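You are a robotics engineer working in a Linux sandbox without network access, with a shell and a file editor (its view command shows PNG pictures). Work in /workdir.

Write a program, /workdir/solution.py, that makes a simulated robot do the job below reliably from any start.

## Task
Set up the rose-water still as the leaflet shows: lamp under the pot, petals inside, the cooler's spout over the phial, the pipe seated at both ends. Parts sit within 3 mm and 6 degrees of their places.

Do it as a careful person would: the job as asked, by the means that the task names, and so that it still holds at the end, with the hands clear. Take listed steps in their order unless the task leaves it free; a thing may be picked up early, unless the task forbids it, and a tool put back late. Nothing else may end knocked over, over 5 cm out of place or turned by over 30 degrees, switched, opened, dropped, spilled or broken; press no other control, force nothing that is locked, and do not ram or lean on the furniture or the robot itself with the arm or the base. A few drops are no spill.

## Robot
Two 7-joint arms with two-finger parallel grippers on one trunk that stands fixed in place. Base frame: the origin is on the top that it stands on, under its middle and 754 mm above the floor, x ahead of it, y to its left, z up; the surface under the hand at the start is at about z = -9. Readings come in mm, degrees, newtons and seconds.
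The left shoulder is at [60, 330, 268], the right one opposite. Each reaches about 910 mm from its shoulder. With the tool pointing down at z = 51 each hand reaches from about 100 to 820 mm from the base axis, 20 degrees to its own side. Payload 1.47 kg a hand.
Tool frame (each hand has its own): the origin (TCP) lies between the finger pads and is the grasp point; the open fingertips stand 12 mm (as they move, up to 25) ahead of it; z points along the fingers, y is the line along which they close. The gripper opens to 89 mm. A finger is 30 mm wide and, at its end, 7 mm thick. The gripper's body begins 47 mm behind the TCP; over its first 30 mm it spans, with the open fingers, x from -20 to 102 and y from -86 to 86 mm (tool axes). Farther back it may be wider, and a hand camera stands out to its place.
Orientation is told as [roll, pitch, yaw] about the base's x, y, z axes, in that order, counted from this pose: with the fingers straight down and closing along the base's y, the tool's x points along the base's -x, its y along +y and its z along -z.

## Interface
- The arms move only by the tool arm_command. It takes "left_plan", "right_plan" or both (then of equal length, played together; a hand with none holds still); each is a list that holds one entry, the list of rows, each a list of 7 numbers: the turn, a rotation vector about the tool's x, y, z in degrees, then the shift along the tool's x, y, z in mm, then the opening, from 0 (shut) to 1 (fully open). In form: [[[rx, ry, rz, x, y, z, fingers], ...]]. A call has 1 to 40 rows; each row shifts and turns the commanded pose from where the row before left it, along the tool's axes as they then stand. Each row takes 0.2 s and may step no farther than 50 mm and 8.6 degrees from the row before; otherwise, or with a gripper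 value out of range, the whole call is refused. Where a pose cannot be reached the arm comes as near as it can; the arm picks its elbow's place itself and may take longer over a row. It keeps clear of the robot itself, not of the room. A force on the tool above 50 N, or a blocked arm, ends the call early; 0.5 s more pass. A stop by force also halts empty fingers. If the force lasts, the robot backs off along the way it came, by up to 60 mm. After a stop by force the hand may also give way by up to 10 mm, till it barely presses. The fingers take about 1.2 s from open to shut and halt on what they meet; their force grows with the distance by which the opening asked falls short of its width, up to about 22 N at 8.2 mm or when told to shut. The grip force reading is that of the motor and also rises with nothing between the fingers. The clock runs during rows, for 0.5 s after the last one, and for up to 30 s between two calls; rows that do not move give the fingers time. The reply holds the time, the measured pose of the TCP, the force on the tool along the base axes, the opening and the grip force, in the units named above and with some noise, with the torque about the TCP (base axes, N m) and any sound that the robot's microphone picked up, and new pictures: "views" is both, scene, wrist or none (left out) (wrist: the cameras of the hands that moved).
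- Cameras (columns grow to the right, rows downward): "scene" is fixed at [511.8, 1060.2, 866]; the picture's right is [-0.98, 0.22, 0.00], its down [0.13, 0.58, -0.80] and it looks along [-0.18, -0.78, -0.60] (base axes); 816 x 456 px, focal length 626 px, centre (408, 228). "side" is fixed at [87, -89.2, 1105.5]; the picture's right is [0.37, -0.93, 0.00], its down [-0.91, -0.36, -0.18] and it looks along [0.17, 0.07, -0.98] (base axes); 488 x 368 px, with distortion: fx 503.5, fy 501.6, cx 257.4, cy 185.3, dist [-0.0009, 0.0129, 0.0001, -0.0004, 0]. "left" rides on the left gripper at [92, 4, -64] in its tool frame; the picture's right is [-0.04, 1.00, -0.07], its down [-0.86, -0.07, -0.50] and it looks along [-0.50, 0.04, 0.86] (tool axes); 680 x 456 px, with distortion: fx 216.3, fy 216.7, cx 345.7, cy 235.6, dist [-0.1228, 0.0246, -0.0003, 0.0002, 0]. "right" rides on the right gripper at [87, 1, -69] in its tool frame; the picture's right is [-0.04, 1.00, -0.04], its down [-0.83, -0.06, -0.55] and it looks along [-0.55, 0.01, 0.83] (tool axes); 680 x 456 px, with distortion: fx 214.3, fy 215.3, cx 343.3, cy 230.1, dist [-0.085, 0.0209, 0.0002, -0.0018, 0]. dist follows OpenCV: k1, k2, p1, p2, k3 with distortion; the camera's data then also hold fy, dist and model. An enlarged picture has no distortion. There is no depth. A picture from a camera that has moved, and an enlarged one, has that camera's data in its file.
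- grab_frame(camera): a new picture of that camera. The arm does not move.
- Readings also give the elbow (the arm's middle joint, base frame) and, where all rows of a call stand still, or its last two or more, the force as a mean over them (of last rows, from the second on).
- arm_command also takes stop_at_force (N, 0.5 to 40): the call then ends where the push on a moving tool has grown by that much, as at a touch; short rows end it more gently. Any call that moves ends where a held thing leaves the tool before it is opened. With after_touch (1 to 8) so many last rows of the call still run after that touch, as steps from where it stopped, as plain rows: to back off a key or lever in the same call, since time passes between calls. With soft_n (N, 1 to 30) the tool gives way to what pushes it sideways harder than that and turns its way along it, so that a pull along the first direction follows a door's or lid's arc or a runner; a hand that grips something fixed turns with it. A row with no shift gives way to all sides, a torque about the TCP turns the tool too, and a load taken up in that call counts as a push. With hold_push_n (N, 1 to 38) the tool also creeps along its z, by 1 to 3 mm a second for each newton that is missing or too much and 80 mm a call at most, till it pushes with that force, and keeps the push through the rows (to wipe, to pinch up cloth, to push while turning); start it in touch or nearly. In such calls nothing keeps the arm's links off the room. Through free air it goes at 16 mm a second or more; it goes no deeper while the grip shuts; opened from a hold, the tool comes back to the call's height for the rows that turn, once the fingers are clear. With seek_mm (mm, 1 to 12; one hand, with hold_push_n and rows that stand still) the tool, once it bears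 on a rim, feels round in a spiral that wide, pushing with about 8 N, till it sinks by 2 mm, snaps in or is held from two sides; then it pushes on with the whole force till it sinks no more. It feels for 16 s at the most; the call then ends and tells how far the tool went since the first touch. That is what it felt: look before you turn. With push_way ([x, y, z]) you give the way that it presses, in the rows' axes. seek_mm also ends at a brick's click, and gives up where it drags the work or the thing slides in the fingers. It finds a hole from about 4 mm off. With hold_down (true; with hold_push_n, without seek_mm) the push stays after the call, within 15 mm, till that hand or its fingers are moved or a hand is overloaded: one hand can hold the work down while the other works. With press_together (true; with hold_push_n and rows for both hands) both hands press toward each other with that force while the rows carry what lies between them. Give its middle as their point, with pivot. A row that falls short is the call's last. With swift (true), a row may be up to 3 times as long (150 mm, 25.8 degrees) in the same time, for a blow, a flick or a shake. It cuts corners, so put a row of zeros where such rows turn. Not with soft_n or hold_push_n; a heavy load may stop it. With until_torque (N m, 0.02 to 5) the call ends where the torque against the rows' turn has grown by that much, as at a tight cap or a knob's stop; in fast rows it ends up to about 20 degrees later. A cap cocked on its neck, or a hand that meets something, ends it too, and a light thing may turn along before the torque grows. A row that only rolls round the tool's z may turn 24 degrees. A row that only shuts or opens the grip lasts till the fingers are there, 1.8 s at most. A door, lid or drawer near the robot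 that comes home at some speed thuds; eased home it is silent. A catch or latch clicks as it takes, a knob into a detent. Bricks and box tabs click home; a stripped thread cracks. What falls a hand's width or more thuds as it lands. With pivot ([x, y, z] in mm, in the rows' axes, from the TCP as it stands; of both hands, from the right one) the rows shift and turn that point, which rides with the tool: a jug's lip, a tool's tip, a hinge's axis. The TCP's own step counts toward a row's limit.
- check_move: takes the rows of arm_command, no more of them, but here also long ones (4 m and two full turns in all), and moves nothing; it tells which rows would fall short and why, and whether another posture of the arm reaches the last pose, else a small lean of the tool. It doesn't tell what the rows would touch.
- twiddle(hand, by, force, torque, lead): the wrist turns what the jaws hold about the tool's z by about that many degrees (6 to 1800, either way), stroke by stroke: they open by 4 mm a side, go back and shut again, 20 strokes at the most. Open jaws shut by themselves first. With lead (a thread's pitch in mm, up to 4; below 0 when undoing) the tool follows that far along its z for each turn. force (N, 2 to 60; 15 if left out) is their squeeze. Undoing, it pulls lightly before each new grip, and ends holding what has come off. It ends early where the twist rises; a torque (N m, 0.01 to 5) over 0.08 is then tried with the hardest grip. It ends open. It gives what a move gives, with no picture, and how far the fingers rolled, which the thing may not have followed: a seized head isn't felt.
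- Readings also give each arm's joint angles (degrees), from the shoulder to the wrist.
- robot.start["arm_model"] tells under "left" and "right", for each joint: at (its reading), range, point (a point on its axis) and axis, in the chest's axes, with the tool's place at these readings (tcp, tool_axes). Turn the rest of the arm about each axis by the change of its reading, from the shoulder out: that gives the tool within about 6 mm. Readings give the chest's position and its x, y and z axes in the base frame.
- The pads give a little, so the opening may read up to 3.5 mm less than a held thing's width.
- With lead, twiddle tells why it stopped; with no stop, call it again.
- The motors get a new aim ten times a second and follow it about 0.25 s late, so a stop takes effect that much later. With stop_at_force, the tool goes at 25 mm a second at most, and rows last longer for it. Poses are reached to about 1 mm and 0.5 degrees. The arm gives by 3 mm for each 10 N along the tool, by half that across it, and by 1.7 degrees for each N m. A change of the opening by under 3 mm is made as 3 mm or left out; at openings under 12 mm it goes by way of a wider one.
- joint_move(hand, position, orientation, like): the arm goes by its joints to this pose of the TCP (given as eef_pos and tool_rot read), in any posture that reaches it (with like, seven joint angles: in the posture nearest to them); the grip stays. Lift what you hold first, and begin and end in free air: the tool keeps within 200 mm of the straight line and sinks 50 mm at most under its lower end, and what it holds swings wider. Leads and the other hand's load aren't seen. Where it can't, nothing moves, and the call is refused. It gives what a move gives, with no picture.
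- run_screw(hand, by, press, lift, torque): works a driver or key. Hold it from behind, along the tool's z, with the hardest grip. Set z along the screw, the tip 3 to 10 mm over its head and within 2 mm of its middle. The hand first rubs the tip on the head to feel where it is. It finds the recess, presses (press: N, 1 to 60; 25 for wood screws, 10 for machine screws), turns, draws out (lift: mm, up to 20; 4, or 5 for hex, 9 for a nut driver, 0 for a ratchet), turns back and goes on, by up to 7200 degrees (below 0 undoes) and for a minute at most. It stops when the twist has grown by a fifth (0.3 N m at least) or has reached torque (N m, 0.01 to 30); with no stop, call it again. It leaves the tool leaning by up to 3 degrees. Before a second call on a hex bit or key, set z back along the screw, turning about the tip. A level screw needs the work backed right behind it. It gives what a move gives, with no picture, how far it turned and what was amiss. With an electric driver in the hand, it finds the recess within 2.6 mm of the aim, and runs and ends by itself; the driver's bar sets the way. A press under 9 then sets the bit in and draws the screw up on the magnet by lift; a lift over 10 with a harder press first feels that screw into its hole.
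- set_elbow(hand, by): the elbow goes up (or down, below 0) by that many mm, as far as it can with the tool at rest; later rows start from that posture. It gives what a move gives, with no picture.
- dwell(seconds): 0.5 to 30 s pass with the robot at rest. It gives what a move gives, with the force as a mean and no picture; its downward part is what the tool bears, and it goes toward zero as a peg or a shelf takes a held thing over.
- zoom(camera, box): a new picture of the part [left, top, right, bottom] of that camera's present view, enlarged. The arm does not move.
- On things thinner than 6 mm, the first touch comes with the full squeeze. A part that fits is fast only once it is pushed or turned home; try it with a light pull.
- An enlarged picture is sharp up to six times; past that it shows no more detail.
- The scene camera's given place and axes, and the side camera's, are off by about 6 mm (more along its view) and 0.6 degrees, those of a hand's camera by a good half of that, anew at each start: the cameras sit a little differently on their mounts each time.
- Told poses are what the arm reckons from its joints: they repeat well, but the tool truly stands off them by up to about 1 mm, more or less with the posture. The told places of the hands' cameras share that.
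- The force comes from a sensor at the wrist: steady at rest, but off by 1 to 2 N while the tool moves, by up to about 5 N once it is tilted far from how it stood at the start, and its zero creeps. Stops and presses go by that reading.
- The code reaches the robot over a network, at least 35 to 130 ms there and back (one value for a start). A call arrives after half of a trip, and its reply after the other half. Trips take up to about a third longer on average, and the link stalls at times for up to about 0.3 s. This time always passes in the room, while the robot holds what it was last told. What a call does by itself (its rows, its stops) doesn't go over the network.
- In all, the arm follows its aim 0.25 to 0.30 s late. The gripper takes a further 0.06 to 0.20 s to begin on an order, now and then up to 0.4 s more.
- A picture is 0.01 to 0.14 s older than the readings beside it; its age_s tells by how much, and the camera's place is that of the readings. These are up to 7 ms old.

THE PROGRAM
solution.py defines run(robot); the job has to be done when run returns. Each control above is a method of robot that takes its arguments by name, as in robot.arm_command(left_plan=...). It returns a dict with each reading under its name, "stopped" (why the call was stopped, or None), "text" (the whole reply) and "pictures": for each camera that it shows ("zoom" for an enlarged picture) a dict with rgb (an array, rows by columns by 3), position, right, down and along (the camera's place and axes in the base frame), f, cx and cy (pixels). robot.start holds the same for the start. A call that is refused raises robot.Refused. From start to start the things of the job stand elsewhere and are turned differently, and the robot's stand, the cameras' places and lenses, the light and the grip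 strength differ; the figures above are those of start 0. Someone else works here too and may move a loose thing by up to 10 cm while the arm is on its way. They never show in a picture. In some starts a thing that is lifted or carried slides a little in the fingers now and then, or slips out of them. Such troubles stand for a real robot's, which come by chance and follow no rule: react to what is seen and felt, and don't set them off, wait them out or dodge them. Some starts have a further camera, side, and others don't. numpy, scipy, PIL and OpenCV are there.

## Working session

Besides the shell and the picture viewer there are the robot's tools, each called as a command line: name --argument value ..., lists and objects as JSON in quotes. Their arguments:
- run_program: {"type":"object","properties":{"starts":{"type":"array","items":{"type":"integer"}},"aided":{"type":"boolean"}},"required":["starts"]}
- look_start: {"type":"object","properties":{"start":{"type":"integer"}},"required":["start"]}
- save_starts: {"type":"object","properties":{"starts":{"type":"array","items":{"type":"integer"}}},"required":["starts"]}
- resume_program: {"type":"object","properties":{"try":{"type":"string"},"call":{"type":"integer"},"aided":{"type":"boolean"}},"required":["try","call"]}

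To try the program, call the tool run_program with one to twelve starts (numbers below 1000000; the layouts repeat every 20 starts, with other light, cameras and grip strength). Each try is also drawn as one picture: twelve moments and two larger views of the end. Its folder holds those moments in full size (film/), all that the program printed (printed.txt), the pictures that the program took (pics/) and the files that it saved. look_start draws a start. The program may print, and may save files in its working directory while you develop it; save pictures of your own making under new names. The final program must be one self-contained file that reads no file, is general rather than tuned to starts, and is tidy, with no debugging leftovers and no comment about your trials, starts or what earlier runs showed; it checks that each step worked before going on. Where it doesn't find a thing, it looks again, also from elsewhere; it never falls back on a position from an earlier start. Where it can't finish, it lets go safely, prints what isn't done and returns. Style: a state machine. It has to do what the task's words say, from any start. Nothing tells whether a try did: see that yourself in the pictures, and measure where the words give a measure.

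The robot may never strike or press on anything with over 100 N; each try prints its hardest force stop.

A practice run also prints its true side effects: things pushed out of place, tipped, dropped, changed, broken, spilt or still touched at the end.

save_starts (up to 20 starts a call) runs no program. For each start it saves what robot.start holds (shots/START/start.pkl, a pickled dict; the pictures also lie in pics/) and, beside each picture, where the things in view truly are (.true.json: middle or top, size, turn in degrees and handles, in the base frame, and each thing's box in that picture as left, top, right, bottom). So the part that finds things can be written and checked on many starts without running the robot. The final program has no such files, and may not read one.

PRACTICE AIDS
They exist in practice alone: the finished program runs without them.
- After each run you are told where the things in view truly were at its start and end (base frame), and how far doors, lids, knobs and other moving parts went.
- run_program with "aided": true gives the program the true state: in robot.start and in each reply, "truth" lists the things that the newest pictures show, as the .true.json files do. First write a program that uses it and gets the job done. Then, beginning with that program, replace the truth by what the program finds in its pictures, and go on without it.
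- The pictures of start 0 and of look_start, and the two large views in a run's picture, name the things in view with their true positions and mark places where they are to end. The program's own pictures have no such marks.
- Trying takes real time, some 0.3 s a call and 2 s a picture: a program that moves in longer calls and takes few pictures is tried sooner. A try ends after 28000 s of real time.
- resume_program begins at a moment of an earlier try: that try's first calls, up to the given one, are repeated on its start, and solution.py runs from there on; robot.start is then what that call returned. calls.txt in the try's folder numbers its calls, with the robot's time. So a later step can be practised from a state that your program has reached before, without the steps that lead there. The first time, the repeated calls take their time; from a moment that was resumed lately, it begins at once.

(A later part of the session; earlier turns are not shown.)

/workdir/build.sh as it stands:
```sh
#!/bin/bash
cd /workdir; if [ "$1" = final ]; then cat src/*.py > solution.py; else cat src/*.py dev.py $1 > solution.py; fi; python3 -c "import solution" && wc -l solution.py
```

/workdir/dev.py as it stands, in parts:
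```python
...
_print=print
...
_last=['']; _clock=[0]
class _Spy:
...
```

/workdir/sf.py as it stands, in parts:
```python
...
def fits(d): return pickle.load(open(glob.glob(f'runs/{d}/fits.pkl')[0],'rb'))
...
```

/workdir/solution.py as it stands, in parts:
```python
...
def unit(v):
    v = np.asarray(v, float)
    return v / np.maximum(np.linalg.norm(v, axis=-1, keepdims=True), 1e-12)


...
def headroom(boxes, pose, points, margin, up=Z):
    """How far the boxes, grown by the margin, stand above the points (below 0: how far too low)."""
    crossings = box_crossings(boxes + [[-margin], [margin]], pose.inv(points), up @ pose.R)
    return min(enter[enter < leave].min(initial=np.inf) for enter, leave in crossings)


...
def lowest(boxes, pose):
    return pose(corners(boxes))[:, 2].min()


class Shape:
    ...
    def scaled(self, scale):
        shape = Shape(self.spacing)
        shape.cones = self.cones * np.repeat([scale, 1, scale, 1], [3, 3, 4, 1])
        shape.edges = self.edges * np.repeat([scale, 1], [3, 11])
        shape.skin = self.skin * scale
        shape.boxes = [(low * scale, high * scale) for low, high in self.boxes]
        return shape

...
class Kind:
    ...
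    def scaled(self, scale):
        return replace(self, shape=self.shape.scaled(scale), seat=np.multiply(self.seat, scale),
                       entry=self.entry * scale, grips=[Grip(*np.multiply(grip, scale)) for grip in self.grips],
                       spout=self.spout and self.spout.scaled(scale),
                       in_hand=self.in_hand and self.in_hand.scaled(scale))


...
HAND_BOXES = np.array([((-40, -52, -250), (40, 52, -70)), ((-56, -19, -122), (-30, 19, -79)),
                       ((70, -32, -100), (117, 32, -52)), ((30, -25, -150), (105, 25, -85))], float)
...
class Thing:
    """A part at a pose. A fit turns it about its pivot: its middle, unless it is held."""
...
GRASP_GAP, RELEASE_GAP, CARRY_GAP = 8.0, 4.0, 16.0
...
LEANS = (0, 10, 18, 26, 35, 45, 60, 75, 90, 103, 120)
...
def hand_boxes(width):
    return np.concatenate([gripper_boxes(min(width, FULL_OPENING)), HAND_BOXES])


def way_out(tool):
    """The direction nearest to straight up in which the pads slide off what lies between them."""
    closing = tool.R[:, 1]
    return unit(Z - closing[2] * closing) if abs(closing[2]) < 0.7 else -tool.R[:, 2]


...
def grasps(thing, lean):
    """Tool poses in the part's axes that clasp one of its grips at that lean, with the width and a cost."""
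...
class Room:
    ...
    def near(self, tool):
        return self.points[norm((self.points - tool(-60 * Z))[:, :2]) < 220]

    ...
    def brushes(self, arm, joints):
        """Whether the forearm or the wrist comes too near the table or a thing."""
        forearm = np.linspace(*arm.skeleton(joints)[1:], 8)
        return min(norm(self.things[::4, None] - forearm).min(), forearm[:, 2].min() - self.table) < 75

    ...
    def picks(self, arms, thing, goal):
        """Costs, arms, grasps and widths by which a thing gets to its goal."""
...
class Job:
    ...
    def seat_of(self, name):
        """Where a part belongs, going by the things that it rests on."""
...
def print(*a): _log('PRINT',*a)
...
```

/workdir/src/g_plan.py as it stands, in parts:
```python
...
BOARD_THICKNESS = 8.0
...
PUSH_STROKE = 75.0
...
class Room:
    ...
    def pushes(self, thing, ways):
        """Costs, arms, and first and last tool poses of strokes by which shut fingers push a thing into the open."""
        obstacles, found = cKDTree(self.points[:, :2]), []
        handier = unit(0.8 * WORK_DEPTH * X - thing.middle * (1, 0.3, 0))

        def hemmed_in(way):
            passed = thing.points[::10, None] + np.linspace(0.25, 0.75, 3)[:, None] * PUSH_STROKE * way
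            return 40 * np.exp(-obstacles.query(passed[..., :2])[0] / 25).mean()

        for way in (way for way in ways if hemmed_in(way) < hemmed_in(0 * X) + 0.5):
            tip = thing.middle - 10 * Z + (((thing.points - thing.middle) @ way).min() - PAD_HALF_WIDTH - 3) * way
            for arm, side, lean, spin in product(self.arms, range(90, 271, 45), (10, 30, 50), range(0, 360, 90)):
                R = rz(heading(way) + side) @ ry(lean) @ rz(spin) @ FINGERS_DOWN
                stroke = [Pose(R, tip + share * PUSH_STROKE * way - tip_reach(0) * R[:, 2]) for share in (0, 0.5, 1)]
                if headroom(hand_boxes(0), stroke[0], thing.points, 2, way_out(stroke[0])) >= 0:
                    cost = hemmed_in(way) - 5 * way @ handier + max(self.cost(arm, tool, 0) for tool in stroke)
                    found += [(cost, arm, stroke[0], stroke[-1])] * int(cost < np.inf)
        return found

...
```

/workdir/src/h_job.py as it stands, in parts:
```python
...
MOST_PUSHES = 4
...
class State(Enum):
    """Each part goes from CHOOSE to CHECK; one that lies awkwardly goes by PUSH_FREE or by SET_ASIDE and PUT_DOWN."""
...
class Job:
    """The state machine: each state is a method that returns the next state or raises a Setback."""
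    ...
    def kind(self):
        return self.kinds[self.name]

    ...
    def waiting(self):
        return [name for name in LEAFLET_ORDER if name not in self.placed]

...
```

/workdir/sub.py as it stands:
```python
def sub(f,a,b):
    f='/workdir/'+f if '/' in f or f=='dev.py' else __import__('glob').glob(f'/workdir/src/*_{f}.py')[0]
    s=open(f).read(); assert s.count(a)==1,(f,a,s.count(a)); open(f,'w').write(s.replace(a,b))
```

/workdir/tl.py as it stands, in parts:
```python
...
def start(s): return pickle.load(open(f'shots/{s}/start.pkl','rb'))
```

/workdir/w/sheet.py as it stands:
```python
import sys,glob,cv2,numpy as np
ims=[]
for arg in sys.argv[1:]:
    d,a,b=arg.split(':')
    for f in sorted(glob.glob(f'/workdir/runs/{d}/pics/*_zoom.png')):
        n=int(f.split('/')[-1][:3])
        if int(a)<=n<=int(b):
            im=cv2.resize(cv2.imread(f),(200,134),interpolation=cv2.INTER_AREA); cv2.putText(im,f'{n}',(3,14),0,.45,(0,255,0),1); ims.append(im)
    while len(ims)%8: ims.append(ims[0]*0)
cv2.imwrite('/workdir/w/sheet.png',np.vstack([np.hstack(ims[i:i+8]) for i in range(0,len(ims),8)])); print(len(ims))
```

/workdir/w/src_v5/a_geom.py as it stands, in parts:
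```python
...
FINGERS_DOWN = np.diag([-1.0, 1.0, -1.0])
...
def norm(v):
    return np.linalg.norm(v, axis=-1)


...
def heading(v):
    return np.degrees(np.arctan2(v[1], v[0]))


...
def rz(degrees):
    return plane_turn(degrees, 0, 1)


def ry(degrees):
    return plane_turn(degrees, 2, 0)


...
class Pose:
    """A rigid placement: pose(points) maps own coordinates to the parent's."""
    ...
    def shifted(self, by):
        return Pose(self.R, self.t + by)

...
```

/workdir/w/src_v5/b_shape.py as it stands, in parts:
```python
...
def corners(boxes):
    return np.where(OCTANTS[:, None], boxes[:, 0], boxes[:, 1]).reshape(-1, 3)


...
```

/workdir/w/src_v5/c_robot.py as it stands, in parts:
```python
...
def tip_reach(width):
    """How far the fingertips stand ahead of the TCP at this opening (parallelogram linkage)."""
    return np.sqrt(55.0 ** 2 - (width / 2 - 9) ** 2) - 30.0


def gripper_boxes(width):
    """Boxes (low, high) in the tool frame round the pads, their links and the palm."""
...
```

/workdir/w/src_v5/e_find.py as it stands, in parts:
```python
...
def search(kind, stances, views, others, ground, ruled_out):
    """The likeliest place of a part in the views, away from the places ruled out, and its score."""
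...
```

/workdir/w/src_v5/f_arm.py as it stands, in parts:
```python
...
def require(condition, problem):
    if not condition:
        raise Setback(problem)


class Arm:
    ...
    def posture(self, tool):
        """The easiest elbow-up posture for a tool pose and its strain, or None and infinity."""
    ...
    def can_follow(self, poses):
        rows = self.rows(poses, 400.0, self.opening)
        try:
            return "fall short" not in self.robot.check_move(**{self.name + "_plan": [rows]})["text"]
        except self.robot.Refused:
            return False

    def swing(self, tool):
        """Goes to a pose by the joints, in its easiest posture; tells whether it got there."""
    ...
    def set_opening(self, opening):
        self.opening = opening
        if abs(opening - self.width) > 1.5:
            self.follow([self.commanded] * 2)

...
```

```bash
cd /workdir && cat probe.py; echo ------; cat src/a_geom.py | sed -n 1,125p; grep -n "def headroom" -A22 src/*.py | head -60
```

```text
def run(robot):
    try:
        robot.start['pictures']={}
        spy=_Spy(robot)
        for n in ('left','right','scene'): robot.start['pictures'][n]=spy.grab_frame(camera=n)['pictures'][n]
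        J=Job(spy); st=_T['still stand']; s=max(st['size'])/300; J.table=st['centre'][2]-48*s
        for n,m in _N.items():
            if m in _T:
                t=_T[m]; k=J.kinds[n].scaled(s/.95); R=rz(t['yaw']); p=k.shape.skin
                J.things[n]=Thing(k,Pose(R,np.array(t['centre'])-R@(p.min(0)+p.max(0))/2))
        a=min(J.arms,key=lambda a:a.tool.t[2]); _log(a.name,a.tool.t,a.joints,list(J.things),'top',J.overhead(a,a.tool).t)
        J.rise(a); spy.grab_frame(camera='scene'); J.park(a); spy.grab_frame(camera='scene')
    except Exception: _log('CRASH',_tb.format_exc())
    _print(sum('cannot follow' in l for l in _L),'refused;',' | '.join(l[:150] for l in _L if 'cannot follow' not in l),[l[40:130] for l in _L if 'cannot follow' in l][:1])
------
"""Sets up the rose-water still.

A state machine (class Job) takes the parts in the leaflet's order. It finds each one by fitting its outline to
the hand cameras' pictures, picks a grasp that also suits the seat, measures how the part sits in the fingers,
lowers it by feel, and looks whether it is seated before it goes on. Lengths are in mm, angles in degrees.
"""

from collections import Counter
from contextlib import suppress
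from copy import copy
from dataclasses import dataclass, replace
from enum import Enum, auto
from functools import cached_property, reduce
from itertools import chain, cycle, islice, product
from typing import Callable, NamedTuple

import cv2
import numpy as np
from scipy.spatial import Delaunay, cKDTree
from scipy.spatial.transform import Rotation

# ---------------------------------------------------------------- geometry

X, Y, Z = np.eye(3)
FINGERS_DOWN = np.diag([-1.0, 1.0, -1.0])


def unit(v):
    v = np.asarray(v, float)
    return v / np.maximum(np.linalg.norm(v, axis=-1, keepdims=True), 1e-12)


def norm(v):
    return np.linalg.norm(v, axis=-1)


def dot(a, b):
    return (a * b).sum(-1)


def wrap(degrees):
    return (degrees + 180) % 360 - 180


def heading(v):
    return np.degrees(np.arctan2(v[1], v[0]))


def angle_between(a, b):
    return np.degrees(np.arccos(np.clip(dot(unit(a), unit(b)), -1, 1)))


def turn(vector):
    """Rotation matrix of a rotation vector in degrees."""
    return Rotation.from_rotvec(np.array(vector, float), degrees=True).as_matrix()


def turn_vector(matrix):
    return Rotation.from_matrix(matrix).as_rotvec(degrees=True)


def turn_onto(a, b):
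    """The shortest rotation that takes direction a to direction b."""
    axis = np.cross(a, b)
    return turn((unit(axis) if norm(axis) > 1e-9 else X) * angle_between(a, b))


def plane_turn(degrees, i, j):
    a = np.radians(degrees)
    m = np.zeros(np.shape(a) + (3, 3))
    m[..., i, i] = m[..., j, j] = np.cos(a)
    m[..., j, i] = np.sin(a)
    m[..., i, j] = -m[..., j, i]
    m[..., 3 - i - j, 3 - i - j] = 1
    return m


def rz(degrees):
    return plane_turn(degrees, 0, 1)


def ry(degrees):
    return plane_turn(degrees, 2, 0)


def rx(degrees):
    return plane_turn(degrees, 1, 2)


def spokes(count):
    """Level unit vectors, evenly spread round the circle."""
    return rz((np.arange(int(count)) + 0.5) * 360 / int(count)) @ X


def grid(low, high, step):
    """Points at z = 0 that cover a rectangle."""
    xs, ys = (np.linspace(low[k], high[k], int((high[k] - low[k]) / step) + 1) for k in (0, 1))
    return (xs[:, None, None] * X + ys[:, None] * Y).reshape(-1, 3)


class Pose:
    """A rigid placement: pose(points) maps own coordinates to the parent's."""

    def __init__(self, R=np.eye(3), t=(0, 0, 0)):
        self.R, self.t = np.array(R, float), np.array(t, float)

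    def __call__(self, points):
        return np.asarray(points, float) @ self.R.T + self.t

    def __matmul__(self, other):
        return Pose(self.R @ other.R, self(other.t))

    @property
    def inv(self):
        return Pose(self.R.T, -self.t @ self.R)

    @property
    def tilt(self):
        return angle_between(self.R[:, 2], Z)

    def shifted(self, by):
        return Pose(self.R, self.t + by)

    def turned(self, R, about):
        return Pose(R @ self.R, about + R @ (self.t - about))
src/b_shape.py:24:def headroom(boxes, pose, points, margin, up=Z):
src/b_shape.py-25-    """How far the boxes, grown by the margin, stand above the points (below 0: how far too low)."""
src/b_shape.py-26-    crossings = box_crossings(boxes + [[-margin], [margin]], pose.inv(points), up @ pose.R)
src/b_shape.py-27-    return min(enter[enter < leave].min(initial=np.inf) for enter, leave in crossings)
src/b_shape.py-28-
src/b_shape.py-29-
src/b_shape.py-30-def corners(boxes):
src/b_shape.py-31-    return np.where(OCTANTS[:, None], boxes[:, 0], boxes[:, 1]).reshape(-1, 3)
src/b_shape.py-32-
src/b_shape.py-33-
src/b_shape.py-34-def lowest(boxes, pose):
src/b_shape.py-35-    return pose(corners(boxes))[:, 2].min()
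src/b_shape.py-36-
src/b_shape.py-37-
src/b_shape.py-38-class Shape:
src/b_shape.py-39-    """A solid of turned pieces, tubes and boxes that knows which edges it shows to an eye."""
src/b_shape.py-40-
src/b_shape.py-41-    def __init__(self, spacing):
src/b_shape.py-42-        self.spacing = spacing
src/b_shape.py-43-        self.cones = np.zeros((0, 11))    # origin, axis, r1, z1, r2, z2, weight
src/b_shape.py-44-        self.edges = np.zeros((0, 14))    # point, tangent, two face normals, two weights
src/b_shape.py-45-        self.skin = np.zeros((0, 3))
src/b_shape.py-46-        self.boxes = []
```

```bash
cd /workdir && cat > probe2.py <<'E'

def run(robot):
    import re
    try:
        robot.start['pictures']={}
        spy=_Spy(robot)
        for n in ('left','right'): robot.start['pictures'][n]=spy.grab_frame(camera=n)['pictures'][n]
        J=Job(spy); a=J.arms[0]; J.table=-7
        for width in (0,34,64):
            for spin in (0,90,180):
                home=Pose(rz(180+spin)@FINGERS_DOWN,(330,330,250))
                a.swing(home); a.set_opening(width)
                for az in (0,40,80):
                    out=[]
                    for lean in (0,15,30,45,60,70):
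                        R=rz(az)@ry(lean)@rz(180+spin)@FINGERS_DOWN
                        P=[Pose(R,np.array([60+r,330,12])-tip_reach(width)*R[:,2]) for r in (240,50)]
                        a.can_follow(P); t=_last[0]
                        m=re.search(r'row (\d)[^(]*\(row \d: ([^;]*); short by ([\d.]+)',t)
                        if not m: out.append('free'); continue
                        r=50+float(m[3])
                        pose=Pose(R,np.array([60+r,330,12])-tip_reach(width)*R[:,2])
                        fc=norm((pose(corners(gripper_boxes(width)))-a.shoulder)[:,:2]).min()
                        out.append(f"{lean}:{'row1' if m[1]=='1' else round(r)}/{fc:.0f}{'B' if 'body' in m[2] else '?'}/s{a.posture(pose)[1]:.0f}")
                    _print('w',width,'spin',spin,'az',az,'  '.join(out))
    except Exception: _print('CRASH',_tb.format_exc())
E
./build.sh probe2.py
```

```text
2026 solution.py
```

resume_program --try "057_start486775" --call 90 --aided true

```text
start 486775: the program ran to its end; ended at 213 s after 185 calls; force stops 0; side effects: none; picture: runs/059_start486775/film.png
truly, at the start (base frame, mm): still stand middle [277.0, 94.0, 40.0], turned -14.0 degrees; spirit lamp middle [201.0, 363.0, 22.0], turned -128.0 degrees; blue phial middle [188.0, -422.0, 26.0], turned -176.0 degrees; copper still pot middle [388.0, 444.0, 53.0], turned -61.0 degrees; petal basket middle [244.0, 268.0, 35.0], turned 88.0 degrees; onion dome middle [297.0, 332.0, 36.0], turned 144.0 degrees; coil cooler middle [302.0, -186.0, 59.0], turned 84.0 degrees; swan-neck pipe middle [414.0, -261.0, 37.0], turned -85.0 degrees; still leaflet middle [570.0, 34.0, 126.0], turned -88.0 degrees; pipe board middle [329.0, -268.0,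 13.0], turned -85.0 degrees; pot board middle [301.0, 340.0, -1.0], turned -87.0 degrees
truly, at the end (base frame, mm): still stand middle [277.0, 94.0, 40.0], turned -14.0 degrees; spirit lamp middle [149.0, 322.0, 20.0], turned -144.0 degrees; blue phial middle [188.0, -422.0, 26.0], turned -176.0 degrees; copper still pot middle [388.0, 444.0, 53.0], turned -61.0 degrees; petal basket middle [245.0, 268.0, 35.0], turned 95.0 degrees; onion dome middle [297.0, 332.0, 36.0], turned 144.0 degrees; coil cooler middle [302.0, -186.0, 59.0], turned 84.0 degrees; swan-neck pipe middle [414.0, -261.0, 37.0], turned -85.0 degrees; pot board middle [301.0, 340.0, -1.0], turned -87.0 degrees; small yellow t-shirt middle [557.0, 404.0, 27.0], its own corners (two of the hem, then the upper outer ends) [[636.0, 412.0, -3.0], [564.0, 401.0, -3.0], [504.0, 501.0, -4.0], [615.0, 330.0, -4.0]], the middle of its top edge [473.0, 423.0, 0.0], 20% lying open; still leaflet middle [570.0, 34.0, 126.0], turned -88.0 degrees
:192/136B/sinf  15:115/73B/sinf  30:99/75B/s3  45:89/76B/s1  60:83/71B/s1  70:77/67B/s1
w 0 spin 90 az 80 0:206/178B/sinf  15:181/153B/s5  30:141/114B/s4  45:102/81B/s1  60:92/77B/s1  70:87/72B/s1
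w 0 spin 180 az 0 0:195/177B/sinf  15:150/136B/sinf  30:113/100B/s4  45:86/76B/s5  60:81/74B/s4  70:75/70B/s3
w 0 spin 180 az 40 0:181/130?/sinf  15:124/92B/sinf  30:110/96B/s3  45:89/77B/s4  60:84/74B/s3  70:80/72B/s3
w 0 spin 180 az 80 0:181/126?/sinf  15:152/99?/s5  30:121/75B/s5  45:108/73B/s3  60:93/70B/s3  70:87/70B/s3
w 34 spin 0 az 0 0:181/164?/sinf  15:103/90B/sinf  30:89/78B/s2  45:84/76B/s0  60:78/73B/s0  70:72/69B/s0
w 34 spin 0 az 40 0:179/128?/sinf  15:115/84B/sinf  30:102/77B/s2  45:98/76B/s0  60:93/73B/s0  70:87/70B/s0
w 34 spin 0 az 80 0:181/110?/sinf  15:152/85B/sinf  30:133/74B/s4  45:117/69B/s0  60:108/71B/s0  70:103/72B/s0
w 34 spin 90 az 0 0:181/111?/sinf  15:132/78?/sinf  30:108/74B/s1  45:102/86B/s0  60:96/86B/s0  70:93/86B/s0
w 34 spin 90 az 40 0:192/136B/sinf  15:117/75B/sinf  30:106/76B/s2  45:105/83B/s2  60:103/84B/s1  70:100/85B/s1
w 34 spin 90 az 80 0:206/178B/sinf  15:181/153B/s5  30:141/114B/s4  45:102/81B/s1  60:102/86B/s1  70:102/86B/s1
w 34 spin 180 az 0 0:194/176B/sinf  15:150/137B/s6  30:113/102B/s4  45:83/75B/s5  60:77/72B/s4  70:72/69B/s3
w 34 spin 180 az 40 0:181/130?/sinf  15:123/91B/sinf  30:108/83B/s3  45:97/75B/s4  60:92/72B/s3  70:86/69B/s3
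w 34 spin 180 az 80 0:181/110?/sinf  15:152/85?/s5  30:132/73B/s5  45:114/66B/s3  60:106/69B/s3  70:103/72B/s3
w 64 spin 0 az 0 0:181/164?/sinf  15:106/97?/sinf  30:81/75B/s3  45:77/74B/s0  60:71/71B/s0  70:65/68B/s0
w 64 spin 0 az 40 0:179/128?/sinf  15:118/85B/sinf  30:108/76B/s2  45:102/73B/s2  60:96/70B/s0  70:90/67B/s0
w 64 spin 0 az 80 0:181/95?/sinf  15:157/76?/sinf  30:139/67B/s4  45:126/66B/s0  60:121/72B/s0  70:118/75B/s0
w 64 spin 90 az 0 0:181/96?/sinf  15:135/67B/sinf  30:121/74B/s1  45:112/86B/s0  60:103/85B/s0  70:97/85B/s0
w 64 spin 90 az 40 0:192/130B/sinf  15:121/73?/sinf  30:118/80B/s2  45:115/85B/s1  60:109/85B/s1  70:105/85B/s1
w 64 spin 90 az 80 0:206/178B/sinf  15:184/156B/s5  30:150/123B/s3  45:114/91B/s1  60:101/85B/s1  70:101/85B/s1
w 64 spin 180 az 0 0:195/177B/sinf  15:151/141B/sinf  30:115/107B/s4  45:81/78B/s5  60:72/72B/s3  70:66/69B/s3
w 64 spin 180 az 40 0:181/130?/sinf  15:124/90B/s6  30:109/77B/s4  45:103/74B/s4  60:98/72B/s3  70:92/69B/s3
w 64 spin 180 az 80 0:181/95?/sinf  15:169/88B/s5  30:139/67B/s5  45:126/66B/s3  60:121/72B/s3  70:118/75B/s3
```

```bash
cd /workdir && ./build.sh final && cat > w/twedge.py <<'E'
import sys,pickle; sys.path.insert(0,'/workdir')
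from solution import *
import solution as S
np.set_printoptions(precision=1,suppress=True,linewidth=200)
F=pickle.load(open('/workdir/runs/058_start486775/fits.pkl','rb'))
st=pickle.load(open('/workdir/shots/15/start.pkl','rb'))
class Rb:
    start=st; Refused=KeyError
J=Job(Rb())
for f in F[:14]:
    if f[1] and f[-1]>.5:
        n,R,t,h=f[1]; k=J.kinds[n]; k=J.kinds[n]=k.scaled(h/k.shape.skin[:,2].max()); J.things[n]=Thing(k,Pose(R,t))
J.table=J.things['stand'].pose.t[2]; J.name='lamp'
for n,t in J.things.items(): print(n,t.pose.t,round(t.pose.tilt))
room=J.room('lamp'); thing=J.things['lamp']; arm=J.arms[0]
if __name__=='__main__':
  for lean in LEANS:
    c=Counter()
    for grasp,width,cost in grasps(thing,lean):
        tool=thing.pose@grasp; op=width+2*GRASP_GAP; boxes=hand_boxes(op); up=way_out(tool)
        inward=tool.R[:,2]@unit((arm.shoulder-tool.t)*(1,1,0))
        if inward<.3: continue
        j,s=arm.posture(tool)
        if lowest(HAND_BOXES,tool)<room.table+16: r='low'
        elif j is None: r='posture'
        elif room.brushes(arm,j): r='brush'
        elif headroom(boxes,tool,room.things,1,up)<0: r='things'
        elif headroom(boxes,tool,room.near(tool),1,up)<0: r='posts'
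        elif headroom(boxes,tool,thing.points,.2,up)<0: r='self'
        elif room.cost(arm,tool,op)==np.inf: r='rise'
        else: r='ok'
        c[round(width),r]+=1
    print(lean,dict(c))
  print(len(room.picks(J.arms,thing,J.seat_of('lamp'))))
E
python3 w/twedge.py
```

```text
1885 solution.py
stand [275.3  93.9  -6.6] 0
pot [385.  443.8  -1.7] 3
cooler [ 298.6 -202.9    0.3] 0
dome [295.5 334.    0.2] 3
phial [ 186.3 -420.4   -5.5] 0
basket [242.5 268.7   4.2] 2
lamp [152.8 322.9   3.6] 18
pipe [ 410.7 -259.7   -1.3] 3
0 {}
10 {}
18 {}
26 {}
35 {(17, 'posture'): 2}
45 {(17, 'posture'): 7, (17, 'things'): 2, (17, 'posts'): 1, (45, 'posture'): 5, (45, 'posts'): 2, (45, 'things'): 1}
60 {(17, 'posts'): 9, (17, 'low'): 8, (17, 'things'): 1, (45, 'posts'): 3, (45, 'low'): 5, (45, 'things'): 2}
75 {(17, 'things'): 4, (17, 'posts'): 3, (17, 'low'): 7, (45, 'things'): 4, (45, 'posts'): 1, (45, 'low'): 5}
90 {}
103 {}
120 {}
0
```

```bash
cd /workdir && cat > w/twedge2.py <<'E'
from twedge import *
for lean in range(40,80,3):
    for grasp,width,cost in grasps(thing,lean):
        tool=thing.pose@grasp; op=width+2*GRASP_GAP; boxes=hand_boxes(op); up=way_out(tool)
        inward=tool.R[:,2]@unit((arm.shoulder-tool.t)*(1,1,0))
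        if inward<.3 or lowest(HAND_BOXES,tool)<room.table+16: continue
        j,s=arm.posture(tool)
        fc=norm((tool(corners(gripper_boxes(op)))-arm.shoulder)[:,:2]).min()
        hs={n:headroom(boxes,tool,t.points,1,up) for n,t in J.things.items()}
        bad=[f'{n}{h:.0f}' for n,h in hs.items() if h<0]
        hp=headroom(boxes,tool,room.points[len(room.things):],1,up)
        if fc>66 and abs(heading(-tool.R[:,2]))<60: print(lean,round(width),'az',round(heading(-tool.R[:,2])),'abs',round(180-tool.tilt),'cam','up' if tool.R[2,0]>0 else 'dn',f's {s:.1f} fc {fc:.0f}',bad,'post' if hp<0 else '',f'cost {room.cost(arm,tool,op):.1f}')
E
cd w && python3 twedge2.py | tail -n +9
```

```text
40 45 az 7 abs 22 cam up s inf fc 68 [] post cost inf
40 45 az -18 abs 23 cam dn s inf fc 73 ['dome-21', 'basket-27']  cost inf
40 45 az 7 abs 22 cam dn s inf fc 68 ['dome-18']  cost inf
40 45 az -18 abs 23 cam up s inf fc 73 [] post cost inf
43 45 az 7 abs 25 cam up s inf fc 68 [] post cost inf
43 45 az -17 abs 26 cam dn s inf fc 73 ['dome-30', 'basket-31']  cost inf
43 45 az 7 abs 25 cam dn s inf fc 68 ['dome-29']  cost inf
43 45 az -17 abs 26 cam up s inf fc 73 [] post cost inf
46 45 az 7 abs 28 cam up s inf fc 69 [] post cost inf
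46 45 az -16 abs 29 cam dn s 4.1 fc 73 ['dome-38', 'basket-36']  cost inf
46 45 az 7 abs 28 cam dn s 5.8 fc 69 ['dome-38']  cost inf
46 45 az -16 abs 29 cam up s inf fc 73 [] post cost inf
49 45 az 7 abs 31 cam up s 5.4 fc 69 [] post cost inf
49 45 az -15 abs 32 cam dn s 2.2 fc 74 ['dome-45', 'basket-41']  cost inf
49 45 az 7 abs 31 cam dn s 2.6 fc 69 ['dome-46']  cost inf
49 45 az -15 abs 32 cam up s 4.3 fc 74 [] post cost inf
52 45 az 7 abs 34 cam up s 4.2 fc 69 [] post cost inf
52 45 az -34 abs 37 cam up s 2.6 fc 66 [] post cost inf
52 45 az -14 abs 35 cam up s 3.2 fc 75 [] post cost inf
55 45 az 7 abs 37 cam up s 3.7 fc 70 [] post cost inf
55 45 az -33 abs 40 cam up s 2.3 fc 67 ['basket-5'] post cost inf
55 45 az -13 abs 38 cam up s 2.8 fc 75 [] post cost inf
58 45 az 7 abs 40 cam up s 3.8 fc 71 [] post cost inf
58 45 az -32 abs 43 cam up s 2.5 fc 67 ['basket-14'] post cost inf
58 45 az -13 abs 41 cam up s 3.1 fc 76 [] post cost inf
61 45 az 7 abs 43 cam up s 4.4 fc 71 [] post cost inf
61 45 az -31 abs 46 cam up s 3.4 fc 68 ['basket-21'] post cost inf
61 45 az -12 abs 44 cam up s 3.8 fc 77 ['basket-5'] post cost inf
64 17 az -12 abs 47 cam up s 3.4 fc 66 [] post cost inf
64 45 az 7 abs 46 cam up s 4.8 fc 72 [] post cost inf
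64 45 az -30 abs 49 cam up s 3.4 fc 69 ['basket-27'] post cost inf
64 45 az -12 abs 47 cam up s 4.2 fc 77 ['basket-13'] post cost inf
67 17 az -11 abs 50 cam up s 4.2 fc 67 [] post cost inf
67 45 az 7 abs 49 cam up s 4.2 fc 72 ['dome-4'] post cost inf
67 45 az -29 abs 52 cam up s 2.7 fc 70 ['basket-33'] post cost inf
67 45 az -11 abs 50 cam up s 3.5 fc 78 ['basket-20'] post cost inf
70 17 az -11 abs 53 cam up s 4.0 fc 67 ['basket-2']  cost inf
70 45 az 7 abs 52 cam up s 3.8 fc 73 ['dome-13']  cost inf
70 45 az -28 abs 55 cam up s 2.4 fc 71 ['basket-38']  cost inf
70 45 az -11 abs 53 cam up s 3.1 fc 79 ['basket-27']  cost inf
73 17 az -11 abs 56 cam up s 3.4 fc 69 ['basket-9']  cost inf
73 45 az 7 abs 55 cam up s 3.6 fc 73 ['dome-21']  cost inf
73 45 az 24 abs 56 cam up s 3.3 fc 66 ['dome-2', 'basket-7']  cost inf
73 45 az -28 abs 58 cam up s 2.2 fc 73 ['basket-44']  cost inf
73 45 az -11 abs 56 cam up s 2.8 fc 80 ['dome-1', 'basket-33']  cost inf
76 17 az 7 abs 58 cam up s 3.9 fc 66 ['dome-4']  cost inf
76 17 az -10 abs 59 cam up s 3.1 fc 70 ['basket-15']  cost inf
76 45 az 7 abs 58 cam up s 3.4 fc 74 ['dome-29', 'basket-2']  cost inf
76 45 az 24 abs 59 cam up s 3.1 fc 67 ['dome-10', 'basket-11']  cost inf
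76 45 az -27 abs 61 cam up s 2.1 fc 73 ['basket-50']  cost inf
76 45 az -10 abs 59 cam up s 2.7 fc 81 ['dome-9', 'basket-39']  cost inf
79 17 az 7 abs 61 cam up s 3.6 fc 66 ['dome-12']  cost inf
79 17 az -10 abs 62 cam up s 2.9 fc 70 ['basket-22']  cost inf
79 45 az 7 abs 61 cam up s 3.3 fc 75 ['dome-37', 'basket-6']  cost inf
79 45 az 24 abs 62 cam up s 3.0 fc 68 ['dome-18', 'basket-16']  cost inf
79 45 az -26 abs 64 cam up s 2.1 fc 74 ['basket-56']  cost inf
79 45 az -10 abs 62 cam up s 2.6 fc 81 ['dome-17', 'basket-44']  cost inf
```

```bash
cd /workdir && cat > w/fix11.py <<'E'
import sys; sys.path.insert(0,'/workdir')
from sub import sub
sub('plan','if thing.kind.name != without]','if thing.kind.name not in without]')
sub('plan','PUSH_STROKE = 75.0\n','HAND_ROOM = 260.0         # round a part, for a hand that leans far over to take it\nPUSH_STROKE = 75.0\n')
sub('job','def room(self, without=None):','def room(self, *without):')
sub('job','''    """Each part goes from CHOOSE to CHECK; one that lies awkwardly goes by PUSH_FREE or by SET_ASIDE and PUT_DOWN."""''',
'''    """Each part goes from CHOOSE to CHECK; the four states after that are for a part that lies awkwardly."""''')
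sub('job','    PUSH_FREE = auto()\n','    MAKE_ROOM = auto()\n    PUSH_FREE = auto()\n')
sub('job','''    @property
    def built(self):''','''    @property
    def due(self):
        """Whether the part in turn is the next for its seat, and not merely in the way."""
        return self.name == self.waiting[0]

    @property
    def built(self):''')
sub('job','''        chosen = []
        for spot in spots[usable]''','''        usable &= self.due | (norm(spots - self.things[self.waiting[0]].middle) > HAND_ROOM)
        chosen = []
        for spot in spots[usable]''')
sub('job','for goal in chain([seat], handy, self.resting_places):','for goal in chain([seat], handy, self.resting_places) if self.due else self.resting_places:')
sub('job','''        lies_low = thing.points[:, 2].min() < self.table + 25
        require(lies_low and self.visits[self.name, State.PUSH_FREE] < MOST_PUSHES, "no hand can take it where it is")
        return State.PUSH_FREE
''','''        require(self.due, "no hand can take it out of the way")
        return State.MAKE_ROOM
''')
sub('job','''    def do_push_free(self):''','''    def do_make_room(self):
        """Turns to a loose part that keeps the hands from the part in turn, if there is one, to set it aside."""
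        thing = self.things[self.name]

        def distance(name):
            return norm(self.things[name].middle - thing.middle)

        def awkwardness(*without):
            picks = self.room(self.name, *without).picks(self.arms, thing, thing.pose)
            return min((cost for cost, *_ in picks), default=np.inf)

        untried = [name for name in self.waiting if name in self.things and not self.visits[name, State.LOCATE]]
        near = [name for name in untried if distance(name) < HAND_ROOM and not self.kinds[name].flat]
        if near and awkwardness(*near) < awkwardness() - 2:
            self.name = min(sorted(near, key=distance), key=awkwardness)
            return State.LOCATE
        lies_low = thing.points[:, 2].min() < self.table + 25
        require(lies_low and self.visits[self.name, State.PUSH_FREE] < MOST_PUSHES, "no hand can take it where it is")
        return State.PUSH_FREE

    def do_push_free(self):''')
E
python3 w/fix11.py && ./build.sh && grep -n "self.room(" src/h_job.py | grep -v "self.room()" ; grep -l "Not done" runs/0[3-5]*/printed.txt; grep -n "WORK_DEPTH =\|WORK_AREA =" src/*.py
```

```text
2027 solution.py
380:        space = cKDTree(self.room(self.name).things[:, :2]).query(spots[:, :2])[0] - thing.radius
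403:        thing, room, seat = self.things[self.name], self.room(self.name), self.seat_of(self.name)
593:            picks = self.room(self.name, *without).picks(self.arms, thing, thing.pose)
608:        pushes = self.room(self.name).pushes(thing, self.open_ways())
runs/038_start205542/printed.txt
runs/038_start871419/printed.txt
runs/057_start486775/printed.txt
src/e_find.py:5:WORK_DEPTH = 460.0        # the parts lie within this distance ahead
src/e_find.py:6:WORK_AREA = np.array([[50.0, -700.0], [WORK_DEPTH + 120, 700.0]])
```

resume_program --try "057_start486775" --call 90 --aided true

```text
start 486775: the program ran to its end; ended at 977 s after 405 calls; force stops 0; side effects: none; picture: runs/060_start486775/film.png
truly, at the start (base frame, mm): still stand middle [277.0, 94.0, 40.0], turned -14.0 degrees; spirit lamp middle [201.0, 363.0, 22.0], turned -128.0 degrees; blue phial middle [188.0, -422.0, 26.0], turned -176.0 degrees; copper still pot middle [388.0, 444.0, 53.0], turned -61.0 degrees; petal basket middle [244.0, 268.0, 35.0], turned 88.0 degrees; onion dome middle [297.0, 332.0, 36.0], turned 144.0 degrees; coil cooler middle [302.0, -186.0, 59.0], turned 84.0 degrees; swan-neck pipe middle [414.0, -261.0, 37.0], turned -85.0 degrees; still leaflet middle [570.0, 34.0, 126.0], turned -88.0 degrees; pipe board middle [329.0, -268.0, 13.0], turned -85.0 degrees; pot board middle [301.0, 340.0, -1.0], turned -87.0 degrees
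truly, at the end (base frame, mm): still stand middle [277.0, 94.0, 40.0], turned -14.0 degrees; spirit lamp middle [136.0, 293.0, 18.0], turned -159.0 degrees; blue phial middle [188.0, -422.0, 26.0], turned -176.0 degrees; copper still pot middle [388.0, 444.0, 53.0], turned -61.0 degrees; petal basket middle [245.0, 268.0, 35.0], turned 95.0 degrees; onion dome middle [248.0, -62.0, 28.0], turned 87.0 degrees; coil cooler middle [302.0, -186.0, 59.0], turned 84.0 degrees; swan-neck pipe middle [414.0, -261.0, 37.0], turned -85.0 degrees
```

```bash
cd /workdir && grep -v -E "^  (search|swing|REFUSED)" runs/060_start486775/log.txt | grep -v -E "fit#.* (stand|pot|cooler|phial|pipe|basket)" | cut -c1-260 | sed -n 11,135p
```

```text
== SURVEY stand t=189.9 real=36
  fit#9 lamp 2 q 0.89 dx [ 0.08 -1.31  1.17  0.36 -1.34  0.23] [ 0.   -0.23 -0.96  0.12] at [152.44 321.62   2.78] tilt 18.0 
== CHOOSE stand t=266.6 real=143
== LOCATE lamp t=266.6 real=143
  fit#11 lamp 2 q 0.90 dx [ 0.3   0.06  0.1   0.09 -0.18  0.06] [ 0.   -0.17 -0.96  0.14] at [152.78 321.7    2.88] tilt 18.2 
  fit#13 lamp 1 q 0.59 dx [0.06 0.95 0.41 0.68 0.24 0.15]  at [152.78 322.82   3.29] tilt 18.0 
  fit#15 dome 1 q 0.64 dx [ 1.2  -4.04 -0.88 -0.49  1.79  0.14]  at [295.43 329.82  -0.85] tilt 1.7 
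== APPROACH lamp t=280.0 real=157
== MAKE_ROOM lamp t=280.0 real=192
== LOCATE basket t=280.0 real=199
  fit#21 lamp 1 q 0.71 dx [ 0.33  0.9  -0.25 -0.36 -1.02 -0.21]  at [153.36 322.51   2.67] tilt 19.2 
  fit#24 dome 1 q 0.59 dx [ 1.31  2.14 -0.72  0.93  0.55  0.05]  at [296.24 336.78  -0.69] tilt 3.1 
== APPROACH basket t=316.2 real=231
PRINT basket: no hand can take it out of the way
== RECOVER basket t=316.2 real=231
  follow l 2 -> [145.8 206.4 243.8] err [0. 0. 0.] 0.0d w 88.8 F [-0.4 -0.2  0.3] 
== INSPECT basket t=320.0 real=232
== CHOOSE basket t=325.6 real=239
== LOCATE lamp t=325.6 real=239
  fit#26 lamp 2 q 0.89 dx [-0.17  0.02  0.05 -0.1   0.02  0.02] [ 0.   -0.43 -1.    0.21] at [152.61 321.7    2.93] tilt 18.2 
  fit#28 lamp 1 q 0.64 dx [ 0.23  1.08  0.71  0.53 -0.21  0.08]  at [152.89 322.91   3.65] tilt 18.4 
  fit#30 dome 1 q 0.67 dx [ 1.19 -4.23 -1.02 -0.68  1.94  0.15]  at [295.34 329.52  -0.99] tilt 1.6 
== APPROACH lamp t=331.9 real=247
== MAKE_ROOM lamp t=331.9 real=282
== LOCATE dome t=331.9 real=287
  fit#31 dome 2 q 0.85 dx [ 0.45 -1.1   1.16 -2.02  1.53  0.15] [ 0.   -0.16 -1.82 -0.36] at [294.83 331.9    1.18] tilt 0.3 
  fit#33 lamp 1 q 0.60 dx [ 0.81  1.29 -0.39  1.37 -0.69  0.34]  at [153.58 323.34   2.57] tilt 19.0 
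  fit#35 dome 1 q 0.75 dx [ 0.54 -1.05 -2.14  0.07 -0.46  0.01]  at [295.63 330.89  -0.96] tilt 0.2 
== APPROACH dome t=369.0 real=318
  follow l 2 -> [191.2 414.9 243.7] err [0. 0. 0.] 0.0d w 33.1 F [-0.1  0.   0. ] 
  follow l 2 -> [290.3 331.9 127.2] err [-0.55  0.39 -0.76] 0.1d w 33.1 F [ 0.2 -0.2  0.5] 
== GRASP dome t=377.5 real=326
  fit#37 lamp 1 q 0.54 dx [ 0.56 -0.02 -2.32 -1.06 -4.   -0.43]  at [154.16 321.4    0.79] tilt 22.2 
  fit#39 dome 1 q 0.69 dx [-1.35  0.55 -0.92  0.03 -0.8   0.01]  at [293.93 332.46   0.27] tilt 0.5 
  fit#40 dome 1 q 0.95 dx [-0.44  0.64  0.55  0.   -0.21  0.  ]  at [294.51 332.54   1.73] tilt 0.1 
  follow l 2 -> [289.8 332.4  80.1] err [-0.43  0.19 -0.83] 0.2d w 33.1 F [ 0.1 -0.3  0.2] 
  fit#41 dome 1 q 0.90 dx [-0.16  0.05  0.3   0.04 -0.18  0.  ]  at [294.45 332.62   2.03] tilt 0.1 
  follow l 2 -> [290.  332.2  81.2] err [ 0.07 -0.03 -0.01] 0.2d w 33.1 F [ 0.3 -0.1  0.1] 
  follow l 2 -> [289.9 332.2  81.2] err [-0.05 -0.02 -0.01] 0.1d w 16.3 F [-0.2  0.2  0.1] 
  follow l 1 -> [289.6 331.8 105.9] err [-0.3 -0.4 -0.3] 0.1d w 16.3 F [-0.3 -0.2 -0.5] 
  fit#42 dome 1 q 0.86 dx [ 0.46  0.16  0.11 -0.01 -0.09  0.31]  at [18.48 -0.03 77.34] tilt 170.1 
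  fit#43 dome 1 q 0.86 dx [ 0.52  0.16  0.06 -0.02 -0.15  0.3 ]  at [18.48 -0.03 77.31] tilt 170.1 
== SET_ASIDE dome t=385.9 real=339
  follow l 32 -> [244.2 -55.5 117. ] err [-0.38  0.32 -1.29] 0.1d w 16.3 F [ 0.1 -0.3 -0.5] 
== PUT_DOWN dome t=394.7 real=354
  follow l 1 -> [244.  -55.4  92.6] err [-0.2   0.1  -0.74] 0.0d w 16.3 F [-0.4 -0.4 -0.2] 
  follow l 1 -> [244.1 -56.2  78. ] err [-0.1  -0.7  12.66] 0.0d w 16.3 F [ 0.  -0.5  0.7] stopped in row 14 (left hand): the force on the tool changed by as much as was asked; the 
  follow l 2 -> [244.1 -56.2  78. ] err [0. 0. 0.] 0.0d w 24.7 F [ 0.  -0.2  0.4] 
  TRUTH onion dome [297.0, 332.0, 36.0] -> [248.0, -62.0, 28.0] yaw 87.0 tilt 0 size [56.0, 56.0, 65.0]
  follow l 1 -> [244.3 -55.9  98.2] err [0.14 0.26 0.2 ] 0.1d w 24.7 F [-0.3 -0.3  0.4] 
  follow l 1 -> [244.6 -55.6 143.2] err [0.17 0.21 0.  ] 0.0d w 24.7 F [-0.3  0.   0.3] 
== INSPECT dome t=404.0 real=367
  follow l 2 -> [245.2 -55.6 244. ] err [0.6  0.   0.08] 0.1d w 24.7 F [-0.2 -0.4  0.3] 
== CHOOSE dome t=411.9 real=375
== LOCATE lamp t=411.9 real=375
  fit#45 lamp 2 q 0.89 dx [-0.01  0.1  -0.06  0.07  0.01  0.06] [ 0.   -0.56 -1.08  0.23] at [152.59 321.82   2.87] tilt 18.2 
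  fit#47 lamp 1 q 0.64 dx [-0.14  0.68  0.33  0.62  0.29  0.15]  at [152.38 322.66   3.19] tilt 18.0 
== APPROACH lamp t=418.4 real=383
== MAKE_ROOM lamp t=418.4 real=404
== PUSH_FREE lamp t=418.4 real=404
  open ways [101, 146, 169, -169, -146, -124, -101, -79]
  follow l 2 -> [184.5 423.8  70. ] err [0.62 0.29 0.48] 0.5d w 24.7 F [ 0.2 -0.3  0.2] 
  cannot follow 2 [167.49 303.52  22.66] left hand would fall short: row 1, 2 (row 1: the arm would meet the robot's body; short by 17.0 mm and 0.0 degrees; another posture of the arm reaches the last pose)
  follow l 2 -> [184.3 423.1 246.7] err [-0.2 -0.7  0.3] 0.1d w 24.7 F [ 0.  -0.7  0.2] 
  follow l 2 -> [183.3 423.2  69.6] err [-0.58 -0.31  0.08] 0.3d w 24.7 F [ 0.1 -0.2  0.1] 
  cannot follow 2 [167.49 303.52  22.66] left hand would fall short: row 1, 2 (row 1: the arm would meet the robot's body; short by 18.0 mm and 0.0 degrees; another posture of the arm reaches the last pose)
  follow l 2 -> [183.3 423.  246.5] err [ 0.   -0.2   0.12] 0.0d w 24.7 F [ 0.2 -0.2  0.4] 
  cannot follow 2 [154.43 364.   101.82] left hand would fall short: row 1, 2 (row 1: the arm would meet the robot's body; short by 27.0 mm and 0.0 degrees; no clear posture reaches the last pose from here)
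  follow l 2 -> [221.  403.5  68.9] err [ 0.61  0.2  -0.62] 0.3d w 24.7 F [ 0.  -0.1  0.4] 
  cannot follow 2 [159.33 298.71  22.66] left hand would fall short: row 2 (row 2: the arm would meet the robot's body; short by 53.0 mm and 0.0 degrees; no clear posture reaches the last pose from here; it does with the tool turned by [-12.0, 5.0, 8.0] degree
  follow l 2 -> [221.4 402.6 246.5] err [ 0.4  -0.9   0.29] 0.3d w 24.7 F [ 0.1 -0.4  0.1] 
  follow l 2 -> [169.8 284.3 101.4] err [-0.55  0.31 -0.42] 0.3d w 24.7 F [-0.2 -0.3 -0.1] 
  follow l 2 -> [169.9 284.2 101.5] err [-0.26  0.1  -0.17] 0.3d w 0.0 F [-0.2 -0.2  0.1] 
  follow l 1 -> [171.7 284.3  32.3] err [1.35 0.31 4.22] 0.5d w 0.0 F [ 0.1 -0.3  1. ] stopped in row 16 (left hand): the force on the tool changed by as much as was asked; the 
PRINT lamp: the move was stopped in row 16 (left hand): the force on the tool changed by as much as was asked; the commanded pose now lies on the row's line, as far along as the tool got
== RECOVER lamp t=491.7 real=469
  follow l 2 -> [171.7 284.5  32.8] err [0.  0.2 0.5] 0.1d w 7.7 F [-0.5  1.   2.9] 
  follow l 2 -> [171.8 284.3 243.8] err [ 0.1  -0.2  -0.12] 0.1d w 7.9 F [-0.1 -0.4 -0.3] 
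== INSPECT lamp t=495.8 real=475
== CHOOSE lamp t=502.4 real=483
== LOCATE lamp t=502.4 real=483
  fit#50 lamp 2 q 0.90 dx [-0.21 -0.12 -0.08 -0.09  0.28  0.02] [ 0.    0.   -0.99  0.07] at [152.31 321.67   2.77] tilt 17.9 
  fit#52 lamp 1 q 0.59 dx [0.1  0.88 0.42 0.67 0.12 0.15]  at [152.38 322.72   3.19] tilt 17.8 
== APPROACH lamp t=508.3 real=491
== MAKE_ROOM lamp t=508.3 real=513
== PUSH_FREE lamp t=508.3 real=513
  open ways [101, 124, 146, 169, -169, -146, -124, -101, -79]
  follow l 2 -> [183.8 422.7  69.7] err [ 0.18 -0.66  0.22] 0.1d w 7.9 F [ 0.2 -0.1  0.2] 
  follow l 2 -> [183.7 422.7  69.5] err [ 0.02 -0.43 -0.06] 0.1d w 0.0 F [ 0.1 -0.1  0.1] 
  follow l 1 -> [153.8 377.2  23.6] err [1.19 0.25 0.96] 0.1d w 0.0 F [ 0.7 -0.2  1.2] 
  follow l 1 -> [154.5 371.   23.6] err [-12.74  67.61   0.96] 0.1d w 0.0 F [ 0.  -0.2  0.1] stopped in row 5 (left hand): the force on the tool changed by as much as was asked; the c
  follow l 1 -> [153.6 372.6  23.6] err [-0.27 -0.38  0.32] 0.4d w 0.0 F [-0.6 -1.5  4.3] 
== LOCATE lamp t=553.5 real=560
  follow l 2 -> [153.7 373.1 246.1] err [ 0.1   0.5  -0.29] 0.2d w 0.0 F [0.1 0.1 0.4] 
  fit#54 lamp 2 q 0.90 dx [-1.13  5.2  -0.63  0.39  0.33 -0.24] [0.   0.33 0.76 0.11] at [152.61 322.2    2.9 ] tilt 17.6 
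  fit#55 lamp 1 q 0.64 dx [-0.13 -0.24 -0.28 -0.92 -0.74 -0.29]  at [152.67 321.72   2.65] tilt 18.3 
== APPROACH lamp t=563.1 real=577
== MAKE_ROOM lamp t=563.1 real=602
== PUSH_FREE lamp t=563.1 real=602
  open ways [101, 124, 146, 169, -169, -146, -124, -101, -79]
  follow l 2 -> [184.1 423.5  69.9] err [ 0.16 -0.31  0.22] 0.2d w 0.0 F [ 0.4 -0.1  0.2] 
  TRUTH spirit lamp [149.0, 322.0, 20.0] -> [148.0, 321.0, 20.0] yaw -146.0 tilt 16 size [46.0, 46.0, 37.0]
  follow l 1 -> [152.6 376.7  23. ] err [-0.34 -0.73  0.14] 0.2d w 0.0 F [ 0.4 -0.1  0. ] 
  follow l 1 -> [154.2 370.1  23.6] err [-13.37  66.23   0.74] 0.3d w 0.0 F [-0.2 -0.4  0.5] stopped in row 6 (left hand): the force on the tool changed by as much as was asked; the c
  follow l 1 -> [153.1 371.7  23. ] err [-0.68 -0.84 -0.35] 0.2d w 0.0 F [ 0.  -1.7  3.4] 
== LOCATE lamp t=610.2 real=667
  follow l 2 -> [153.7 372.4 245.2] err [ 0.6   0.7  -1.08] 0.2d w 0.0 F [ 0.2 -0.1  0. ] 
  fit#58 lamp 2 q 0.85 dx [-3.24  4.48 -1.04 -0.29  4.34 -0.3 ] [ 0.   -0.37 -0.87  0.2 ] at [149.29 320.74   2.34] tilt 13.2 
  fit#60 lamp 1 q 0.56 dx [ 0.13  0.3   0.35 -1.21  0.03 -0.3 ]  at [149.4  320.71   2.69] tilt 13.2 
== APPROACH lamp t=619.5 real=683
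== MAKE_ROOM lamp t=619.5 real=704
== PUSH_FREE lamp t=619.5 real=704
  open ways [101, 124, 146, 169, -169, -146, -124, -101, -79]
  follow l 2 -> [180.7 421.   69.6] err [-0.15 -1.02 -0.26] 0.2d w 0.0 F [ 0.3 -0.2 -0.1] 
  follow l 1 -> [150.1 375.3  23.6] err [ 0.01 -0.68  0.2 ] 0.1d w 0.0 F [ 0.2 -0.3  0.4] 
  TRUTH spirit lamp [148.0, 321.0, 20.0] -> [136.0, 293.0, 18.0] yaw -159.0 tilt 11 size [46.0, 46.0, 37.0]
  follow l 1 -> [158.2 333.7  24. ] err [-6.53 31.27  0.6 ] 0.1d w 0.0 F [-0.3 -0.4  0.7] stopped in row 23 (left hand): the force on the tool changed by as much as was asked; the 
  follow l 1 -> [155.2 348.4  23.5] err [-0.3   0.61 -0.3 ] 0.0d w 0.0 F [-0.1 -0.1  0. ] 
== LOCATE lamp t=666.2 real=772
  follow l 2 -> [154.4 348.8 245.8] err [-0.8   0.4  -0.48] 0.1d w 0.0 F [ 0.  -0.3  0.1] 
  fit#62 lamp 2 q 0.17 dx [ 0.47  3.31  0.68 -1.75  1.1  -0.6 ] [ 0.    0.4  -0.05 -0.26] at [155.95 289.73   3.48] tilt 12.1 
  fit#65 lamp 1 q 0.54 dx [-0.17  0.69  0.46  0.61  0.14  0.07]  at [137.7  294.46   0.96] tilt 10.4 
== APPROACH lamp t=676.6 real=785
== MAKE_ROOM lamp t=676.6 real=813
PRINT lamp: no hand can take it where it is
```

```bash
cd /workdir && cat > w/fix12.py <<'E'
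import sys; sys.path.insert(0,'/workdir')
from sub import sub
sub('job','''        untried = [name for name in self.waiting if name in self.things and not self.visits[name, State.LOCATE]]
        near = [name for name in untried if distance(name) < HAND_ROOM and not self.kinds[name].flat]
''','''        loose = [name for name in self.waiting[1:] if name in self.things and not self.kinds[name].flat]
        near = [name for name in loose if distance(name) < HAND_ROOM and self.visits[name, State.LOCATE] < 3]
''')
sub('plan','''                stroke = [Pose(R, tip + share * PUSH_STROKE * way - tip_reach(0) * R[:, 2]) for share in (0, 0.5, 1)]
''','''                start = Pose(R, tip - tip_reach(0) * R[:, 2])
                lift = max(0, self.table + BOARD_THICKNESS + 3 - lowest(gripper_boxes(0), start))
                stroke = [start.shifted(lift * Z + share * PUSH_STROKE * way) for share in (0, 0.5, 1)]
''')
E
python3 w/fix12.py && ./build.sh && python3 w/sheet.py 060_start486775:0:75
```

```text
2029 solution.pyTraceback (most recent call last):
  File "/workdir/w/sheet.py", line 10, in <module>
    cv2.imwrite('/workdir/w/sheet.png',np.vstack([np.hstack(ims[i:i+8]) for i in range(0,len(ims),8)])); print(len(ims))
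                                       ~~~~~~~~~^^^^^^^^^^^^^^^^^^^^^^^^^^^^^^^^^^^^^^^^^^^^^^^^^^^^^^
    return _nx.concatenate(arrs, 0, dtype=dtype, casting=casting)
           ~~~~~~~~~~~~~~~^^^^^^^^^^^^^^^^^^^^^^^^^^^^^^^^^^^^^^^
ValueError: need at least one array to concatenate
```

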